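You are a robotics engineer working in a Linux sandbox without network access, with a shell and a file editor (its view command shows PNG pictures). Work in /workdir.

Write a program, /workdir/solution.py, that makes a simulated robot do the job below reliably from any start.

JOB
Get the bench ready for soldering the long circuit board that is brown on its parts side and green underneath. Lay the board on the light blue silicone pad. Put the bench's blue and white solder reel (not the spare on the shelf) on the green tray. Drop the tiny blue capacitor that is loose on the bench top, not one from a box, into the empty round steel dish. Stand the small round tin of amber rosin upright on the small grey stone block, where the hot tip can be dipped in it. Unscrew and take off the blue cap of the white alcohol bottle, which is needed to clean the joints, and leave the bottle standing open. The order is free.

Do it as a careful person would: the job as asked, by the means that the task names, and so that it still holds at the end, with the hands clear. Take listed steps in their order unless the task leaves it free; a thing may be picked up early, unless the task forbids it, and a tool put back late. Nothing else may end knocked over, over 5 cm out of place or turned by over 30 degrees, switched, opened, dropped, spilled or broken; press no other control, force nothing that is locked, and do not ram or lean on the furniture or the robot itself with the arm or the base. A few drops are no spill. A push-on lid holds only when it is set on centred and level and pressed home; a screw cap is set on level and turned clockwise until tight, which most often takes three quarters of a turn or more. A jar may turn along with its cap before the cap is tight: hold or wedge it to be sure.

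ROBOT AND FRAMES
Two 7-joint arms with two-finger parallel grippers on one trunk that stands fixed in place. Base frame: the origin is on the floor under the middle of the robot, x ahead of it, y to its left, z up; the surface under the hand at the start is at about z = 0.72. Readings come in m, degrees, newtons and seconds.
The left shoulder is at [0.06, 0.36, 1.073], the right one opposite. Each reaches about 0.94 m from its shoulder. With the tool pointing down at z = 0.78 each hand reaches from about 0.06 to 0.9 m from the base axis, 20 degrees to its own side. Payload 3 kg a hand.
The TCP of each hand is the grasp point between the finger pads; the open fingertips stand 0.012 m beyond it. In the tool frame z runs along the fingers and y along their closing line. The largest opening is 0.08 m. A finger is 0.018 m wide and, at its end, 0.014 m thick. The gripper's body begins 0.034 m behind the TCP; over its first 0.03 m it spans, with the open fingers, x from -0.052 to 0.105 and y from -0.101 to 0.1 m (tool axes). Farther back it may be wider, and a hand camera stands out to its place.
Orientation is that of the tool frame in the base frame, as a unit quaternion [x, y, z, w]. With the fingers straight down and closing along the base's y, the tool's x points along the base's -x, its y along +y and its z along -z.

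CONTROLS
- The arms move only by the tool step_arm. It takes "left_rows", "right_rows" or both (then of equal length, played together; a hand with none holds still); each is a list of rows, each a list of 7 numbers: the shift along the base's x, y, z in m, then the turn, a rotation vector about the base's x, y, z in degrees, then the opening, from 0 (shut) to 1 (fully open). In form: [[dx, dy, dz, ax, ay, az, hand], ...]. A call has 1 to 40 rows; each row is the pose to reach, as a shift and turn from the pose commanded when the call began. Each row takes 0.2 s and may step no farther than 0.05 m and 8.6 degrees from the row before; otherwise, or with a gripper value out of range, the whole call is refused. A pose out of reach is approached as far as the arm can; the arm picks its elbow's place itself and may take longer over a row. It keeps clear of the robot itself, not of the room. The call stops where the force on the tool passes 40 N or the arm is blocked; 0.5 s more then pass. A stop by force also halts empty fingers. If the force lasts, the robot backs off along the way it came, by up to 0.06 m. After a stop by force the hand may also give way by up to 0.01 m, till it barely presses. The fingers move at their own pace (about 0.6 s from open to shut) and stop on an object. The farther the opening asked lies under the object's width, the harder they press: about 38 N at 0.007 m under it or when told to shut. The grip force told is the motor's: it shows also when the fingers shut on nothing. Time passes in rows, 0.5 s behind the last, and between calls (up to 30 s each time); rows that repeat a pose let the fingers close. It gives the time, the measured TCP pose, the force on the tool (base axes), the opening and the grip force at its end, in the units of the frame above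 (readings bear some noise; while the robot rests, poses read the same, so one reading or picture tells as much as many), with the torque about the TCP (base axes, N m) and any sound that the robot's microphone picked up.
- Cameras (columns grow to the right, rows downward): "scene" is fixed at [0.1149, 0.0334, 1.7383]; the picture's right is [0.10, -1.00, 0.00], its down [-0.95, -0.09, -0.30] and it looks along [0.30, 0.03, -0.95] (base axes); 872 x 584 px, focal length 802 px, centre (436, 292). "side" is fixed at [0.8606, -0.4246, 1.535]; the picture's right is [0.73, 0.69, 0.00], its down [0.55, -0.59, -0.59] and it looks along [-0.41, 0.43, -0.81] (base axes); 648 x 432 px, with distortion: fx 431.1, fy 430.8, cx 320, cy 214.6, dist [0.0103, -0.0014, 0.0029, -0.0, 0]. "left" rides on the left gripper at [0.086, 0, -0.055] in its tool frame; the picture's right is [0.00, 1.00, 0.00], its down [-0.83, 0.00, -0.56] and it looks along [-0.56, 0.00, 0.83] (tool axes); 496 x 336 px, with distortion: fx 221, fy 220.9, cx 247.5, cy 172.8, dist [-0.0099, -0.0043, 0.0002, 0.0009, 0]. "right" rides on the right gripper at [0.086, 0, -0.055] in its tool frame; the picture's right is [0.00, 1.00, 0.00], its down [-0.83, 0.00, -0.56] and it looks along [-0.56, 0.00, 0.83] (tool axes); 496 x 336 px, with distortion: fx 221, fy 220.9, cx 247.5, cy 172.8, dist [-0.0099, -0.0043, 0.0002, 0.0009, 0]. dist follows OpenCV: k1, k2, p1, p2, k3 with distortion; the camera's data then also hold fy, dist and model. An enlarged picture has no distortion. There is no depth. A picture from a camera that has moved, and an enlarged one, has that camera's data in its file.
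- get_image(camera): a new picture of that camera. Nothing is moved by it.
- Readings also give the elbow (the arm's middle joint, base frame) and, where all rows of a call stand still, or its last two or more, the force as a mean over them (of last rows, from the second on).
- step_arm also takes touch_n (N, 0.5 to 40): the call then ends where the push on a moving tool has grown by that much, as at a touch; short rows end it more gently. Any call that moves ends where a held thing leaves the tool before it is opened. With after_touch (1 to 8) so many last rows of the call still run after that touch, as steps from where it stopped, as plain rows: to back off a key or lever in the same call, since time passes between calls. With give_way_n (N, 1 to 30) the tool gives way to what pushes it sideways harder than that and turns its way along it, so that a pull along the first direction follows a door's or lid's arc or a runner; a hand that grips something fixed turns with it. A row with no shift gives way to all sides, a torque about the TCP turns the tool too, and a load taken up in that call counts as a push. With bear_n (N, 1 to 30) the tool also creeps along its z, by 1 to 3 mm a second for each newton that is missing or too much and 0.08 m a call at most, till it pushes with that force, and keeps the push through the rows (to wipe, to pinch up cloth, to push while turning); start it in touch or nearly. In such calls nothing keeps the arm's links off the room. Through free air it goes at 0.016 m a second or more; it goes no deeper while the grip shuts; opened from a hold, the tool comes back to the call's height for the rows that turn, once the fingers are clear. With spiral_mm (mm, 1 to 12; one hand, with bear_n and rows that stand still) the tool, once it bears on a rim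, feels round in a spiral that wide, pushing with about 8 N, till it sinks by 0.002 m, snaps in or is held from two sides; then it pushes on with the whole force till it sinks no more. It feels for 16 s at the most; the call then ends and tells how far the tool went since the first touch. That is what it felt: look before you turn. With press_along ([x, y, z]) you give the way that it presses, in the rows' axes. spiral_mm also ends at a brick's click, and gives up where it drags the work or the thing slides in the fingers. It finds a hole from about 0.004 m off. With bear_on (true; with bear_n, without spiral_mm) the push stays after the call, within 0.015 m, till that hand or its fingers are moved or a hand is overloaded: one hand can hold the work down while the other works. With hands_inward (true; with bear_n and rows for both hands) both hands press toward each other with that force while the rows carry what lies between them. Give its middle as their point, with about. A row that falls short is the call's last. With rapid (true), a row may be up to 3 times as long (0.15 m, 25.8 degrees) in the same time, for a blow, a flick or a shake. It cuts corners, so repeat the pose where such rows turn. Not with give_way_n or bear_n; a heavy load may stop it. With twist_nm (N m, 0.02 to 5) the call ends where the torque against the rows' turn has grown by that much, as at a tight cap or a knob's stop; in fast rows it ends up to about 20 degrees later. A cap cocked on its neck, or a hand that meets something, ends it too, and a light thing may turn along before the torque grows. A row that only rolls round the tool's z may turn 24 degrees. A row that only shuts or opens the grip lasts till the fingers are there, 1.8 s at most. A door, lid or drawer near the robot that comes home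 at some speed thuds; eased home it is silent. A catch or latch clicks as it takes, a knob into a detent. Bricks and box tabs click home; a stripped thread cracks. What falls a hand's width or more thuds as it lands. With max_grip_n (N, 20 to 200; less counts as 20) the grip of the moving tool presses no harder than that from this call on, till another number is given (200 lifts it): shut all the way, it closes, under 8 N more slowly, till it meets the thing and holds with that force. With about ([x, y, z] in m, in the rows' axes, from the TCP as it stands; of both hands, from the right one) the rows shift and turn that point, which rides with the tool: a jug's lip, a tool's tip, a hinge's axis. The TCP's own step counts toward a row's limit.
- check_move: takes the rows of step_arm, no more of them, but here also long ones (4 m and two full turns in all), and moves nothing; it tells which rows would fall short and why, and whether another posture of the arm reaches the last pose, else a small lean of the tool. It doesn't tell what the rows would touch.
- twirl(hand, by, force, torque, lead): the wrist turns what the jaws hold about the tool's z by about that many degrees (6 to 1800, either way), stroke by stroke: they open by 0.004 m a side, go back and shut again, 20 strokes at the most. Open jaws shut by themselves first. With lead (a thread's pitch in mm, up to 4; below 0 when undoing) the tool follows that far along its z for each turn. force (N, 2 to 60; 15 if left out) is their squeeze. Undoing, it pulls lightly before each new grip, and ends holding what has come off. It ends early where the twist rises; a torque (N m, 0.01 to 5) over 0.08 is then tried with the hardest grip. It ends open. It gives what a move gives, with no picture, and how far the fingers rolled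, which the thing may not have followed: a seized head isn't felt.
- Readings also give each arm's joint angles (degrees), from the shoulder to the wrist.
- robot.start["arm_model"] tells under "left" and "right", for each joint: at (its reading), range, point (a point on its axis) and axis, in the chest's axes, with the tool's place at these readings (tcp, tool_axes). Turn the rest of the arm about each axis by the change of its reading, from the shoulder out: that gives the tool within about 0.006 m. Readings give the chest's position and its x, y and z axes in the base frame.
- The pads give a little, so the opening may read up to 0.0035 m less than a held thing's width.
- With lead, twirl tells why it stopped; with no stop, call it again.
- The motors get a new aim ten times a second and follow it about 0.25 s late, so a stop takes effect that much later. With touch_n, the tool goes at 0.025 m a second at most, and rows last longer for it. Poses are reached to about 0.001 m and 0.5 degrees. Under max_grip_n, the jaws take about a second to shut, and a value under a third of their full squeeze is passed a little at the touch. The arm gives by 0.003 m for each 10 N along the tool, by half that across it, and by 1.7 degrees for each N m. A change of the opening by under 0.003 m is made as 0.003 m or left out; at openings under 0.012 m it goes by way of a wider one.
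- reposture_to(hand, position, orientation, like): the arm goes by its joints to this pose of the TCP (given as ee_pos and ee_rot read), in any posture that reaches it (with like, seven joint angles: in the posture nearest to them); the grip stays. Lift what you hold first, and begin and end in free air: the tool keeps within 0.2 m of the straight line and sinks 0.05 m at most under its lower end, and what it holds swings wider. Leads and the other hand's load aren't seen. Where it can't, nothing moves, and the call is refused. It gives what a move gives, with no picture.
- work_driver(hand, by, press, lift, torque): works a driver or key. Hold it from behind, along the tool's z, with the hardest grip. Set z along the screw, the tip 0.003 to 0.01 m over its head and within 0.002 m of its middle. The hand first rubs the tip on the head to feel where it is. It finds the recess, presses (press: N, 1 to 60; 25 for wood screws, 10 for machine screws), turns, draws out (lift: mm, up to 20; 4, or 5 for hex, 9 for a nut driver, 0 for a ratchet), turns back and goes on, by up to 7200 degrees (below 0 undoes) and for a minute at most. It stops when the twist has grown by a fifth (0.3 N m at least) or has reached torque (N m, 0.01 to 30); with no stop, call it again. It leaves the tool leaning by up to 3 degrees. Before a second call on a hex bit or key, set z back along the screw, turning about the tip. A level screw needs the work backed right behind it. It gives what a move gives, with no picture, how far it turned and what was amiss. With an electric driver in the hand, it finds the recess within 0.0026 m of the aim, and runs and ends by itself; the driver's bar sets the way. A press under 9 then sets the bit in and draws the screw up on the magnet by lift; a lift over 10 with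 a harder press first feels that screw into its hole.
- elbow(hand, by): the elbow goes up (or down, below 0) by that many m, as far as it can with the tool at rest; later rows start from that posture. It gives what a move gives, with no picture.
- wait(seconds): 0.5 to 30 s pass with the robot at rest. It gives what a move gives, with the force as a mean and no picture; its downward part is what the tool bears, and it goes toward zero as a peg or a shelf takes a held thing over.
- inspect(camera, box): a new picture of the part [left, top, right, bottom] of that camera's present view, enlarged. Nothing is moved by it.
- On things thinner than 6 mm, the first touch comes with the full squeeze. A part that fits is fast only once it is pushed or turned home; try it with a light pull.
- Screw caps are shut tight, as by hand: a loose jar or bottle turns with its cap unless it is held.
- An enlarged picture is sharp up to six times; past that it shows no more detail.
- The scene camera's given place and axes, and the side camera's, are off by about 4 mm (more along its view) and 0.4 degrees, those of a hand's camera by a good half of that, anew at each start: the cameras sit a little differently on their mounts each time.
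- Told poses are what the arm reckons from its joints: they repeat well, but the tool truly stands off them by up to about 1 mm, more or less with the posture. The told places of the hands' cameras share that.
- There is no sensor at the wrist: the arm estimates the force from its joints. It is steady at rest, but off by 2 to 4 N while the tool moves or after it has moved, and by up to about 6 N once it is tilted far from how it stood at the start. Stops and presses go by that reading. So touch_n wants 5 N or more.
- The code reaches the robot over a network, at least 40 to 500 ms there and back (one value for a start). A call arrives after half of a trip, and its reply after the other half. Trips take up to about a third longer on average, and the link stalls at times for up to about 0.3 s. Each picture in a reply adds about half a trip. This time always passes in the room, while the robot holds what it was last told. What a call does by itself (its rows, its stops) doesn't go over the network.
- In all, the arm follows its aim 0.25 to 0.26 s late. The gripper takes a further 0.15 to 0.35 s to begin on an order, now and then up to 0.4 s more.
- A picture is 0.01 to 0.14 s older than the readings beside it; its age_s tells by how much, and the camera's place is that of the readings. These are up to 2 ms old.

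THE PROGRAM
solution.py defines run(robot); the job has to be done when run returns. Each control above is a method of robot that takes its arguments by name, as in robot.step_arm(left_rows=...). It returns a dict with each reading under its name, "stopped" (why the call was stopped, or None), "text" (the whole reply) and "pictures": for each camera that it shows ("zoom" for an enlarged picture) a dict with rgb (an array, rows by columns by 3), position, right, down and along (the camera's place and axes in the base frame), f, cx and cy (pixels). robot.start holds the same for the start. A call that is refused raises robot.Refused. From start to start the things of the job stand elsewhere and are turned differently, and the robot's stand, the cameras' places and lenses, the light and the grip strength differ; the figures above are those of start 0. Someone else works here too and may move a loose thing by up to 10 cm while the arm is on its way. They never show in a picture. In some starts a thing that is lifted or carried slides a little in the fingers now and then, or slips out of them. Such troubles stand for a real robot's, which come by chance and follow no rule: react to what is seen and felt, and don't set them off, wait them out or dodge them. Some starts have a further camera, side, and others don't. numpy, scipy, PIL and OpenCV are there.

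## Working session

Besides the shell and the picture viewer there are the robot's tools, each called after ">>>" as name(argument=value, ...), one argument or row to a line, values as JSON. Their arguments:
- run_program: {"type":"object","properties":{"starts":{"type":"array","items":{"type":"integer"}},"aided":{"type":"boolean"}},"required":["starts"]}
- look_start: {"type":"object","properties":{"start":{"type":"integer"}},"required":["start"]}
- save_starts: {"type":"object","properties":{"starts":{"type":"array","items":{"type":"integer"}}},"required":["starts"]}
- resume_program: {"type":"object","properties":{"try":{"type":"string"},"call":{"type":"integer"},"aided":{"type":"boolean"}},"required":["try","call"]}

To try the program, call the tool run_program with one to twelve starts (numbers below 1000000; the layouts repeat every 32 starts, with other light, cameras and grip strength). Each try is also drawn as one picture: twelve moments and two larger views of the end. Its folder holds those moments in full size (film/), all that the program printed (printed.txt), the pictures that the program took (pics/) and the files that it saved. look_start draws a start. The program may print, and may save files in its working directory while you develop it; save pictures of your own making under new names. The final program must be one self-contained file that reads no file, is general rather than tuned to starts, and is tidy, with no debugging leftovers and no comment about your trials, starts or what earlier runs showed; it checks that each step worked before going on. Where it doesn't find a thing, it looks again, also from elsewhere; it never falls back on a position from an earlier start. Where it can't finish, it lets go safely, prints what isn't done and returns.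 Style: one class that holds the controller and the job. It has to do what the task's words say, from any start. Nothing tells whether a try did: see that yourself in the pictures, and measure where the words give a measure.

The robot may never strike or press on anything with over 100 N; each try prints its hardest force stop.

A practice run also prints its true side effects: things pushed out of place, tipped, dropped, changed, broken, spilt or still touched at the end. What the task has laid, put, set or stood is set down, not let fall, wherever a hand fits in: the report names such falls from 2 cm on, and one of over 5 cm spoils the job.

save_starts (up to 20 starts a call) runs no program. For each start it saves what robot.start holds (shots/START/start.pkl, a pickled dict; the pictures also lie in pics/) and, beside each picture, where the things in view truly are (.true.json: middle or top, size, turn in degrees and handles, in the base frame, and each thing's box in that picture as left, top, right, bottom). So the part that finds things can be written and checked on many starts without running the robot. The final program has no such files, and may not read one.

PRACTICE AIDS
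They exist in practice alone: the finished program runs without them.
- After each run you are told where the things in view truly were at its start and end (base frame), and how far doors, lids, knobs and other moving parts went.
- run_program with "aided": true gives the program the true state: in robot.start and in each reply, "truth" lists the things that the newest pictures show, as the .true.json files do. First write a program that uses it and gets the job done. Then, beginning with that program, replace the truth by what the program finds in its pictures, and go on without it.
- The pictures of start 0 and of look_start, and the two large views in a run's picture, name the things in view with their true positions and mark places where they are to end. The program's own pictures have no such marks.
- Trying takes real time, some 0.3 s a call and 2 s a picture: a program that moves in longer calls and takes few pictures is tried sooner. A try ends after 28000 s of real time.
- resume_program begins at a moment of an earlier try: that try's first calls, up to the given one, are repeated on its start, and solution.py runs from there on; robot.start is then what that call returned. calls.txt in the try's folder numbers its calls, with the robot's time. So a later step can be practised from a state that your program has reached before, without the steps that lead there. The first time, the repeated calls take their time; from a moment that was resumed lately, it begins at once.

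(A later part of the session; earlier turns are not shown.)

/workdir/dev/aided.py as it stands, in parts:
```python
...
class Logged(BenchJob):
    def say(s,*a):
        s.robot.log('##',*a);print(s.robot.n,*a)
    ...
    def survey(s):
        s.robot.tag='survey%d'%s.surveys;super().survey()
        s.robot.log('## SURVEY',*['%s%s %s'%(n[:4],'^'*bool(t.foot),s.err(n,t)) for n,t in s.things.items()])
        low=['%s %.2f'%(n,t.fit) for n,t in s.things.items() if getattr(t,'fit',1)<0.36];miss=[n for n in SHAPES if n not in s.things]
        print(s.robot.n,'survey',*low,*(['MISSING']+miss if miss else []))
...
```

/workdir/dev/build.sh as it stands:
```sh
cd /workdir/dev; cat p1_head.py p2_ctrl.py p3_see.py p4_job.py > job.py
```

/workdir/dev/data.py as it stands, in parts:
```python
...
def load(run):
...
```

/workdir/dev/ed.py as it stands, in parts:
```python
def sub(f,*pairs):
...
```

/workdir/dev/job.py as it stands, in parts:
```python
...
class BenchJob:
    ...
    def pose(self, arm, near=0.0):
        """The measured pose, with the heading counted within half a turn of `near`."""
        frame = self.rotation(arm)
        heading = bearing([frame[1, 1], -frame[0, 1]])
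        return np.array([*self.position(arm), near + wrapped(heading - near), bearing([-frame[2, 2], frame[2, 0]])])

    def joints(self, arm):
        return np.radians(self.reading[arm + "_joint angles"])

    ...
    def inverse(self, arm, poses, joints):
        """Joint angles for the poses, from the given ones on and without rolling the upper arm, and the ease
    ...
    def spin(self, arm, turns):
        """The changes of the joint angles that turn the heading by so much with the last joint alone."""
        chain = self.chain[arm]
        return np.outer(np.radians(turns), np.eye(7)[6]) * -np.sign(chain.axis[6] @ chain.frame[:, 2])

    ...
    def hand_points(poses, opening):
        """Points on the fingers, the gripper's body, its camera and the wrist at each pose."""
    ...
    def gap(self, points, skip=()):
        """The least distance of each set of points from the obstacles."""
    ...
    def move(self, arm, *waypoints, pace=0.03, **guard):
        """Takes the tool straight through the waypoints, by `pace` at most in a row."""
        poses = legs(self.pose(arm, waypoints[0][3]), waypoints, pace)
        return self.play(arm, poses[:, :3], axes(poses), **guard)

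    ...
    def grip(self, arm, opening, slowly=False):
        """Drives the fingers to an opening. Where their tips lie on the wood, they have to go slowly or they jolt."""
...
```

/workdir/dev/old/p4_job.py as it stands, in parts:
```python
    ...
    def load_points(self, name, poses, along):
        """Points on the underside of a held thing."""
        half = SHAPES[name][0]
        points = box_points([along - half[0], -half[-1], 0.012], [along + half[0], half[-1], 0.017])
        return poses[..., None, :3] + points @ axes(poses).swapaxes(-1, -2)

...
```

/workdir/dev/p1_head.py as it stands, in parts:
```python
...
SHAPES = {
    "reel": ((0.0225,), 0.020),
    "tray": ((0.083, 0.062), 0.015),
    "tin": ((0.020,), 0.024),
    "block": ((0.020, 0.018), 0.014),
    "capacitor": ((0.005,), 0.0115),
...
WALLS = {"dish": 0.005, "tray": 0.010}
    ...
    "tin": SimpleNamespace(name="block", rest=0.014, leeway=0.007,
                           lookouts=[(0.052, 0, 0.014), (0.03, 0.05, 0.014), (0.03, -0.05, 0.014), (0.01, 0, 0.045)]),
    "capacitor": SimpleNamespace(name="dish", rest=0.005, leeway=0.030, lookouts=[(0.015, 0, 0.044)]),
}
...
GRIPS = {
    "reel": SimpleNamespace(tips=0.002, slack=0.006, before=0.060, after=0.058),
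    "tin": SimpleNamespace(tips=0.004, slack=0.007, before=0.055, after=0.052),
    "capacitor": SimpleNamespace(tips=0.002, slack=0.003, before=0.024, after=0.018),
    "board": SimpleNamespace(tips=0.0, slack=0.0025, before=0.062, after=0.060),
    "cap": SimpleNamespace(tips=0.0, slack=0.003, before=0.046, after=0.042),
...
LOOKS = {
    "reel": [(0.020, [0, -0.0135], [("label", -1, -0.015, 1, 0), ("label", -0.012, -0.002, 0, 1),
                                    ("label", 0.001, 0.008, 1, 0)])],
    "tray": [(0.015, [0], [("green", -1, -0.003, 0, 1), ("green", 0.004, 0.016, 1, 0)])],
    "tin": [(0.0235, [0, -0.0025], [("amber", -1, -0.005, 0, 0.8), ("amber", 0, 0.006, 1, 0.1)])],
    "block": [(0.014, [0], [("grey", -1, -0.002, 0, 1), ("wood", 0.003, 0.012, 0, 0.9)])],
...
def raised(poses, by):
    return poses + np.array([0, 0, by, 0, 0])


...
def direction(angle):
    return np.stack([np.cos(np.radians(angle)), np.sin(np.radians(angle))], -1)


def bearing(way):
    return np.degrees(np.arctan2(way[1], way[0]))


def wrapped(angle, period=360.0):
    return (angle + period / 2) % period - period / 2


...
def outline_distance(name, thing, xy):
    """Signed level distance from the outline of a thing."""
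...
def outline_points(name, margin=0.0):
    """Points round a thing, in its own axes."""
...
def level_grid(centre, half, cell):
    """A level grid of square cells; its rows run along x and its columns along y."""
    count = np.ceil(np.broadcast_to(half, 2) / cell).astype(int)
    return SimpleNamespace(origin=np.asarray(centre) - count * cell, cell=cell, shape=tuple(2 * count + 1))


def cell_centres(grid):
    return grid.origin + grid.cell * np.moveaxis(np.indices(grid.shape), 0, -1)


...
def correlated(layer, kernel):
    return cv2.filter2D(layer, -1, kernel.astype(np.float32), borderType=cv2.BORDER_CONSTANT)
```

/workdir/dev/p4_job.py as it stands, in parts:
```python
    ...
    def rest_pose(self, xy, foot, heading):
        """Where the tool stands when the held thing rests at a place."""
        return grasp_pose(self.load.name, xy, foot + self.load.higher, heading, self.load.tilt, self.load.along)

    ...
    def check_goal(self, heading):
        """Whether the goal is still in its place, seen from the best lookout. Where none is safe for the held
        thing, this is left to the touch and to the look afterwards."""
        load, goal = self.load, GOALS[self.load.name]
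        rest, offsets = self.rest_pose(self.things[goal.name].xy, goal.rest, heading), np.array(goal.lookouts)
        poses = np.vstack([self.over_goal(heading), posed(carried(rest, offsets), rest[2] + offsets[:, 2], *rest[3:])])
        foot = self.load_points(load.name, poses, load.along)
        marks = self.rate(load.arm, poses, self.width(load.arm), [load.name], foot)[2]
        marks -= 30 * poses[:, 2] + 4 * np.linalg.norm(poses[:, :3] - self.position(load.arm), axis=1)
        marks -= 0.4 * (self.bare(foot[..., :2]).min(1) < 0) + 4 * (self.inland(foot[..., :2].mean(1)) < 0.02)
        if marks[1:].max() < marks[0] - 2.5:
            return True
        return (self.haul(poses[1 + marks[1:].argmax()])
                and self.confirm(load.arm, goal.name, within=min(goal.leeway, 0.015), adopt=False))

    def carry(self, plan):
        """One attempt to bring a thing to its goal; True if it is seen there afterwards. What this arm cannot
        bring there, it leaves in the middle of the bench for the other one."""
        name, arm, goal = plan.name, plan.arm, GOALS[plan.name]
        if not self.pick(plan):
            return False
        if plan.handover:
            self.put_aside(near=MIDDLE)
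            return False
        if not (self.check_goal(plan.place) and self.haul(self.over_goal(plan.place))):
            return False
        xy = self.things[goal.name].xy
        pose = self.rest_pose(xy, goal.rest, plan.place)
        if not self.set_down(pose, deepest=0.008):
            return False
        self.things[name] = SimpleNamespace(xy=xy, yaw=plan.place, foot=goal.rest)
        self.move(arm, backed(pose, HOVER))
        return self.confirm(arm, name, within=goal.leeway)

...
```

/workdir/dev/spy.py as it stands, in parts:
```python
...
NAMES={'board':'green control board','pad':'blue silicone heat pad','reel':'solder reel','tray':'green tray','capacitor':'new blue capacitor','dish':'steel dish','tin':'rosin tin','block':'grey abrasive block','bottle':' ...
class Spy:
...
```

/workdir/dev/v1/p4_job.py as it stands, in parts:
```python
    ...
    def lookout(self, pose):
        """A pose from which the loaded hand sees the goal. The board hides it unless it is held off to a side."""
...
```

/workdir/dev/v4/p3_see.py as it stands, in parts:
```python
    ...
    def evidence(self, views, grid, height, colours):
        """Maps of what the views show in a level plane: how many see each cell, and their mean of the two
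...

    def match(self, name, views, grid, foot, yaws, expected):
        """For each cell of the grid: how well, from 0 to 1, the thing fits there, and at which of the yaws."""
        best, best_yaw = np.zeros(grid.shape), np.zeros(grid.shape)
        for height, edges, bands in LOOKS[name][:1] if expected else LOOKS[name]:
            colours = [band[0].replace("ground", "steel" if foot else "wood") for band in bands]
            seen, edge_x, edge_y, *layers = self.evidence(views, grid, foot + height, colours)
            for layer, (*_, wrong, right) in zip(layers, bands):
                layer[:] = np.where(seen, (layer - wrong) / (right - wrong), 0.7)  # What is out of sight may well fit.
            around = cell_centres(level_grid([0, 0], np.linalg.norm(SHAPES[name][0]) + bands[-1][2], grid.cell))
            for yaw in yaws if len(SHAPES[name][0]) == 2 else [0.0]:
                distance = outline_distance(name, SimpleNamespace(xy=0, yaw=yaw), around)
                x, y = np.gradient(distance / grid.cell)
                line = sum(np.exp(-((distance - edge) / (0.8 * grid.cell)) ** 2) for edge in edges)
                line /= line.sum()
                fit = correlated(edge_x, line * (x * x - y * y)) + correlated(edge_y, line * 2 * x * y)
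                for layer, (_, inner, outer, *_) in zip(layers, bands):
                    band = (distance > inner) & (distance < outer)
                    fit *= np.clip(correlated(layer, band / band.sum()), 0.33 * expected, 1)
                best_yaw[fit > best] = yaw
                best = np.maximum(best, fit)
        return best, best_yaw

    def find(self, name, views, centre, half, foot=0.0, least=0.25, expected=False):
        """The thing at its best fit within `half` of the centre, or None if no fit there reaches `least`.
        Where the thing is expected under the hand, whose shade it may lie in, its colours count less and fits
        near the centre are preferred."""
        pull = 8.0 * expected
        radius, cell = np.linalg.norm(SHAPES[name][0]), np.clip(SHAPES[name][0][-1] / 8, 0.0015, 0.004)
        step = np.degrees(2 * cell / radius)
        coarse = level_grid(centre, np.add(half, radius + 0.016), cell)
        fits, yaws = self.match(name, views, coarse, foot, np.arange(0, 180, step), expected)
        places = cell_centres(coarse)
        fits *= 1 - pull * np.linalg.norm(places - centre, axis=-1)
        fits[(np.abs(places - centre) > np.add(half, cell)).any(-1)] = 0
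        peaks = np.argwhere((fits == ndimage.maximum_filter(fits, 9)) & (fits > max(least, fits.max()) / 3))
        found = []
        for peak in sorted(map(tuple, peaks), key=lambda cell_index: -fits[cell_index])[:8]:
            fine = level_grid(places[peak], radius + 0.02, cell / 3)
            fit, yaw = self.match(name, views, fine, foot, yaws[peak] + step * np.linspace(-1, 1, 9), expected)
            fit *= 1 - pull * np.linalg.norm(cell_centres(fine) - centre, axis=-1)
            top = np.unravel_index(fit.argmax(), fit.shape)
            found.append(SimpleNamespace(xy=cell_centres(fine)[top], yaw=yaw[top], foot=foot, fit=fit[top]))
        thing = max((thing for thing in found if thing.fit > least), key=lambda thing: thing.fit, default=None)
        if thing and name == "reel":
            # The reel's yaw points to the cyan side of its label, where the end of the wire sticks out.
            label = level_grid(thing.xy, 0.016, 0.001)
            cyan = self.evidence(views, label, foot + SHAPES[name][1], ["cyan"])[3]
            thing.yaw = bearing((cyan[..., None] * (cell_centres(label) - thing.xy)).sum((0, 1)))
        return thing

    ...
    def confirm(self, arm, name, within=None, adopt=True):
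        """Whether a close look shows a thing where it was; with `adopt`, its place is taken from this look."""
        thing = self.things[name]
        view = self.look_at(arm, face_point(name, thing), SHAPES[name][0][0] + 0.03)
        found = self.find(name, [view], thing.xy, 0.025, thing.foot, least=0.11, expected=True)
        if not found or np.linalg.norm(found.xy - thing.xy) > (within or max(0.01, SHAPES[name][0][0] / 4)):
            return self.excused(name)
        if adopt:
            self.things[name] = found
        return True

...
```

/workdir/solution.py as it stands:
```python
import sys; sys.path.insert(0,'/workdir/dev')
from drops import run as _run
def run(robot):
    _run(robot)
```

```bash
cd /workdir/dev; python - <<'E'
from ed import sub
sub('p1_head.py',(''',
                           lookouts=[(0.052, 0, 0.014), (0.03, 0.05, 0.014), (0.03, -0.05, 0.014), (0.01, 0, 0.045)]),''',''',
                           lookouts=[(0.052, 0, 0.014), (0.03, 0.05, 0.014), (0.03, -0.05, 0.014)]),'''))
sub('p4_job.py',('''        marks -= 0.4 * (self.bare(foot[..., :2]).min(1) < 0) + 4 * (self.inland(foot[..., :2].mean(1)) < 0.02)
''','''        if goal.name not in WALLS:
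            marks[1:] -= 9 * ((self.bare(foot[1:, :, :2]).min(1) < 0) | (self.inland(foot[1:, :, :2].mean(1)) < 0.05))
'''),('''seen from the best lookout. Where none is safe for the held
        thing, this is left to the touch and to the look afterwards."""''','''seen from the best lookout. Where none has room for the hand
        and safe ground under the held thing, this is left to the touch and to the looks afterwards."""'''),
('''SimpleNamespace(xy=xy, yaw=plan.place, foot=goal.rest)''','''SimpleNamespace(xy=xy, yaw=plan.place, foot=goal.rest, look=self.things[name].look)'''))
s=open('p3_see.py').read()
a=s.index('    def match(');b=s.index('        if thing and name == "reel":')
s=s[:a]+'''    def match(self, name, look, views, grid, foot, yaws, lenience):
        """For each cell of the grid: how well, from 0 to 1, the thing fits there, and at which of the yaws."""
        height, edges, bands = look
        colours = [band[0].replace("ground", "steel" if foot else "wood") for band in bands]
        seen, edge_x, edge_y, *layers = self.evidence(views, grid, foot + height, colours)
        for layer, (*_, wrong, right) in zip(layers, bands):
            layer[:] = np.where(seen, (layer - wrong) / (right - wrong), 0.7)  # What is out of sight may well fit.
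        around = cell_centres(level_grid([0, 0], np.linalg.norm(SHAPES[name][0]) + bands[-1][2], grid.cell))
        best, best_yaw = np.zeros(grid.shape), np.zeros(grid.shape)
        for yaw in yaws if len(SHAPES[name][0]) == 2 else [0.0]:
            distance = outline_distance(name, SimpleNamespace(xy=0, yaw=yaw), around)
            x, y = np.gradient(distance / grid.cell)
            line = sum(np.exp(-((distance - edge) / (0.8 * grid.cell)) ** 2) for edge in edges)
            line /= line.sum()
            fit = correlated(edge_x, line * (x * x - y * y)) + correlated(edge_y, line * 2 * x * y)
            for layer, (_, inner, outer, *_) in zip(layers, bands):
                band = (distance > inner) & (distance < outer)
                fit *= np.clip(correlated(layer, band / band.sum()), lenience, 1)
            best_yaw[fit > best] = yaw
            best = np.maximum(best, fit)
        return best, best_yaw

    def find(self, name, views, centre, half, foot=0.0, least=0.25, expected=None):
        """The thing at its best fit within `half` of the centre, or None if no fit there reaches `least`.
        Where one look of it is expected under the hand, whose shade it may lie in, its colours count less and
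        fits near the centre are preferred."""
        looks, lenience, pull = ([expected], 0.33, 8.0) if expected else (LOOKS[name], 0.0, 0.0)
        radius, cell = np.linalg.norm(SHAPES[name][0]), np.clip(SHAPES[name][0][-1] / 8, 0.0015, 0.004)
        step = np.degrees(2 * cell / radius)
        coarse = level_grid(centre, np.add(half, radius + 0.016), cell)
        places, found = cell_centres(coarse), []
        for look in looks:
            fits, yaws = self.match(name, look, views, coarse, foot, np.arange(0, 180, step), lenience)
            fits *= 1 - pull * np.linalg.norm(places - centre, axis=-1)
            fits[(np.abs(places - centre) > np.add(half, cell)).any(-1)] = 0
            peaks = np.argwhere((fits == ndimage.maximum_filter(fits, 9)) & (fits > max(least, fits.max()) / 3))
            for peak in sorted(map(tuple, peaks), key=lambda cell_index: -fits[cell_index])[:8]:
                fine = level_grid(places[peak], radius + 0.02, cell / 3)
                fit, yaw = self.match(name, look, views, fine, foot, yaws[peak] + step * np.linspace(-1, 1, 9), lenience)
                fit *= 1 - pull * np.linalg.norm(cell_centres(fine) - centre, axis=-1)
                top = np.unravel_index(fit.argmax(), fit.shape)
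                found.append(SimpleNamespace(xy=cell_centres(fine)[top], yaw=yaw[top], foot=foot, look=look, fit=fit[top]))
        thing = max((thing for thing in found if thing.fit > least), key=lambda thing: thing.fit, default=None)
'''+s[b:]
s=s.replace("least=0.11, expected=True)","least=0.11, expected=thing.look)")
open('p3_see.py','w').write(s)
s=open('aided.py').read()
s=s.replace("'^'*bool(t.foot),","'^'*bool(t.foot)+'_'*(getattr(t,'look',0)==LOOKS['capacitor'][1]),")
open('aided.py','w').write(s)
E
cat > beside.py <<'E'
"""practice only: leaves things right beside or on the edge of others"""
from drops import *
class Beside(Dropper):
    def haul(s,end):
        n=s.load.name;s.count=getattr(s,'count',{});arm=s.load.arm
        if n!='cap' and s.count.get(n,0)<{'board':3}.get(n,1):
            s.count[n]=s.count.get(n,0)+1;start=s.pose(arm,s.load.heading)
            for _ in range(300):
                o=np.random.choice(['tray','tray','pad','dish','reel','block','board']);t=s.things.get(o)
                if o==n or not t: continue
                m=np.random.uniform(-0.4*SHAPES[n][0][-1],0.006)
                P=t.xy+outline_points(o,SHAPES[n][0][-1]+m)@direction([t.yaw,t.yaw+90]);k=np.random.randint(len(P))
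                h=start[3]+(wrapped(bearing(P[k]-P[k-1])-start[3],180) if n=='board' else 0)
                e=s.rest_pose(P[k],SHAPES[o][1]+0.013,h);foot=s.load_points(n,e[None],s.load.along)
                if np.linalg.norm(P[k]-start[:2])>0.45 or s.inland(P[k][None])[0]<0.07 or s.gap(foot,[n])[0]<0.01 or s.gap(s.hand_points(e[None],0.08),[n])[0]<0.012: continue
                if s.inverse(arm,e[None],s.joints(arm)[None]+s.spin(arm,[h-start[3]]))[1][0]<15: continue
                if Logged.haul(s,e):
                    s.move(arm,raised(e,-0.009));s.grip(arm,GRIPS[n].after);s.load=None
                    T=s.robot.T.get(NAMES[n]);s.say('LEFT',n,'by',o,'%.0f'%(1000*m),T and (T['centre'][2],T['tilt']))
                    s.failed[:]=[p for p in s.failed if p.name!=n]
                return False
        return Logged.haul(s,end)
def run(robot):
    t=time.time();j=Beside(Spy(robot));j.run();print('real %.0f'%(time.time()-t))
E
cd ..; sh dev/build.sh; dev/use beside; cat dev/off.py | head -40; cat dev/o3.py | head -30
```

```text
"""offline harness on recorded pictures"""
import sys,time,pickle,glob,os
from job import *
from data import load
np.set_printoptions(suppress=True,linewidth=200)
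def thing(T,n):
    t=T.get(n)
    return t and SimpleNamespace(xy=np.array(t['centre'][:2])-(0.0125*direction(t['yaw']) if n=='reel' else 0),yaw=t['yaw']+dict(pad=90,block=90,reel=-15).get(n,0),foot=max(0,t['foot_top_z'][0]-0.72),tilt=t['tilt'])
def start_truth(run):
    from tr import truth;from spy import NAMES
    T=truth(int(run.split('start')[-1])%32);return {a:T.get(b) for a,b in NAMES.items()}
class Fake:
    class Refused(Exception): pass
    def __init__(s): s.start=pickle.load(open('/workdir/shots/5/start.pkl','rb'));s.q=[]
    def get_image(s,camera): return s.start
    def inspect(s,camera,box):
        d=next(d for d in s.q if d['cam']==camera);s.q=[e for e in s.q if e is not d];return dict(pictures=dict(zoom=d['pic']))
class Off(BenchJob):
    def park(s,a): return True
    def swing(s,*a): return True
    def map_bench(s,v): s.views=v;super().map_bench(v)
def surveyed(run):
    D=load(run);j=Off(Fake());j.robot.q=[d for d in D if d['tag'].startswith('survey')];j.survey();j.D=D;return j
def show(p): return p and '%s %s t%d a%.2f %d>%d m%.1f'%(p.name[:4],p.arm[0],getattr(p,'tilt',0),getattr(p,'along',0),p.pick,getattr(p,'place',0),p.mark)
def mapim(j):
    g=level_grid(WORKSPACE[0],np.add(WORKSPACE[1],0.03),0.003);xy=cell_centres(g)
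    im=np.zeros((*g.shape,3),'u1');im[j.inland(xy)>0]=60;im[j.bare(xy)>0]=(70,100,130);im[j.clutter[0][0](xy)<0]=(0,255,255);im[j.clutter[1][0](xy)<0]=(0,0,255)
    for n,t in j.things.items(): im[np.abs(outline_distance(n,t,xy))<.002]=255
    return im[::-1,::-1].copy()
if __name__=='__main__':
    from sheet import sheet
    ims=[]
    for run in sys.argv[1:]:
        t=time.time();j=surveyed(run);t1=time.time();T=start_truth(run)
        print(run[-3:],'%.0fs'%(t1-t),*['%s %.2f/%.1f'%(n[:4],t.fit,1000*np.linalg.norm(t.xy-thing(T,n).xy)) for n,t in j.things.items() if n!='bottle' and T[n]],'yaw',[round(wrapped(j.things[n].yaw-thing(T,n).yaw,p)) for n,p in(('reel',360),('board',180),('pad',180)) if T[n]])
        print('   ',*[show(j.plan_carry(n))+' |' for n in GOALS],show(j.plan_opening()),'%.1fs'%(time.time()-t1));ims.append(mapim(j))
    sheet(ims[:8],'../view/a.png',4,0.9)
from sv import *
from multiprocessing import Pool
import collections
def go(run):
    j=cached(run);out=[]
    for d in load(run):
        if d['tag'].startswith(('sight','tumbled c')):
            n=d['tag'].split()[1];t=thing(d['T'],n);V=views(j,[d])
            if not t: continue
            foot=min([0,CAP_SEAT if n=='cap' else GOALS[n].rest if n in GOALS else 0],key=lambda f:abs(f-t.foot))
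            px=j.pixels(V[0],face_point(n,SimpleNamespace(xy=t.xy,foot=foot)))
            f=j.find(n,V,t.xy,0.025,foot,least=0.02,expected=True)
            neg=[j.find(n,V,t.xy+(SHAPES[n][0][-1]+0.02)*direction(a),0.007,foot,least=0.02,shade=0.45) for a in()]
            out.append((n,f.fit if f else 0,1000*np.linalg.norm(f.xy-t.xy) if f else 99,max([0]+[g.fit for g in neg if g]),run[-3:]+':%d'%d['n']))
    return out
if __name__=='__main__':
    with Pool(2) as p: R=sum(p.map(go,sys.argv[1:]),[])
    for n in SHAPES:
        r=[x for x in R if x[0]==n]
        if r: print(n,len(r),'low',*['%.2f(%s)'%(x[1],x[4]) for x in sorted(r,key=lambda x:x[1])[:4]],'err',*['%.1f(%s)'%(x[2],x[4]) for x in sorted(r,key=lambda x:-x[2])[:3]],'neg',np.percentile([x[3] for x in r],[50,90,100]).round(2))
```

```bash
cd /workdir; cat solution.py; ls dev runs; cat dev/beside.py; cat dev/build.sh
```

```text
import sys; sys.path.insert(0,'/workdir/dev')
from beside import run as _run
def run(robot):
    _run(robot)
dev:
__pycache__
aided.py
base.py
beside.py
bik.py
build.sh
c1.py
cc
cl1.py
cov.py
cs.py
cs2.py
data.py
drops.py
e2.py
e3.py
e4.py
e5.py
e6.py
e7.py
e8.py
e9.py
ed.py
ends.py
fl
gx.py
hand.pkl
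handview.py
ik1.py
ik2.py
job.py
lg
o1.py
o2.py
o3.py
o4.py
off.py
old
ortho.py
ov.py
p1_head.py
p2_ctrl.py
p3_see.py
p4_job.py
prep.py
see0.py
see1.py
sheet.py
spy.py
stage.py
sv.py
t1.py
tr.py
un.py
use
v1
v1.py
v2
v2.py
v3
v4
w1.py

runs:
003_start8
004_start8
005_start8
006_start8
007_start11
008_start0
008_start1
008_start2
008_start3
008_start4
008_start5
009_start102
009_start103
009_start105
009_start106
009_start108
009_start109
009_start110
009_start111
009_start112
009_start113
010_start102
010_start108
010_start113
010_start5
011_start106
011_start110
011_start112
011_start114
011_start115
011_start116
011_start117
011_start118
011_start119
011_start120
012_start102
012_start110
012_start117
012_start118
013_start118
014_start118
015_start128
015_start129
015_start130
015_start131
015_start132
015_start135
015_start136
015_start137
015_start139
015_start141
016_start132
016_start139
016_start143
016_start153
016_start154
016_start155
016_start156
016_start157
016_start158
016_start159
017_start157
018_start139
019_start157
020_start157
021_start165
021_start166
021_start170
021_start172
021_start174
021_start176
021_start177
021_start178
021_start179
021_start180
021_start183
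021_start184
022_start192
022_start193
022_start194
022_start195
022_start196
022_start199
022_start200
022_start201
022_start203
022_start205
022_start209
022_start216
023_start224
023_start225
023_start226
023_start227
023_start228
023_start229
023_start230
023_start231
023_start232
023_start233
023_start234
023_start235
024_start236
024_start237
024_start238
024_start239
024_start240
024_start241
024_start242
024_start243
024_start244
024_start245
025_start231
025_start233
025_start238
025_start242
026_start238
027_start238
028_start238
029_start231
029_start242
030_start233
030_start242
031_start228
031_start242
032_start246
032_start247
032_start248
032_start249
032_start250
032_start251
032_start252
032_start253
032_start254
032_start255
033_start251
034_start251
035_start251
036_start228
036_start235
036_start242
036_start246
036_start249
036_start251
"""practice only: leaves things right beside or on the edge of others"""
from drops import *
class Beside(Dropper):
    def haul(s,end):
        n=s.load.name;s.count=getattr(s,'count',{});arm=s.load.arm
        if n!='cap' and s.count.get(n,0)<{'board':3}.get(n,1):
            s.count[n]=s.count.get(n,0)+1;start=s.pose(arm,s.load.heading)
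            for _ in range(300):
                o=np.random.choice(['tray','tray','pad','dish','reel','block','board']);t=s.things.get(o)
                if o==n or not t: continue
                m=np.random.uniform(-0.4*SHAPES[n][0][-1],0.006)
                P=t.xy+outline_points(o,SHAPES[n][0][-1]+m)@direction([t.yaw,t.yaw+90]);k=np.random.randint(len(P))
                h=start[3]+(wrapped(bearing(P[k]-P[k-1])-start[3],180) if n=='board' else 0)
                e=s.rest_pose(P[k],SHAPES[o][1]+0.013,h);foot=s.load_points(n,e[None],s.load.along)
                if np.linalg.norm(P[k]-start[:2])>0.45 or s.inland(P[k][None])[0]<0.07 or s.gap(foot,[n])[0]<0.01 or s.gap(s.hand_points(e[None],0.08),[n])[0]<0.012: continue
                if s.inverse(arm,e[None],s.joints(arm)[None]+s.spin(arm,[h-start[3]]))[1][0]<15: continue
                if Logged.haul(s,e):
                    s.move(arm,raised(e,-0.009));s.grip(arm,GRIPS[n].after);s.load=None
                    T=s.robot.T.get(NAMES[n]);s.say('LEFT',n,'by',o,'%.0f'%(1000*m),T and (T['centre'][2],T['tilt']))
                    s.failed[:]=[p for p in s.failed if p.name!=n]
                return False
        return Logged.haul(s,end)
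def run(robot):
    t=time.time();j=Beside(Spy(robot));j.run();print('real %.0f'%(time.time()-t))
cd /workdir/dev; cat p1_head.py p2_ctrl.py p3_see.py p4_job.py > job.py
```

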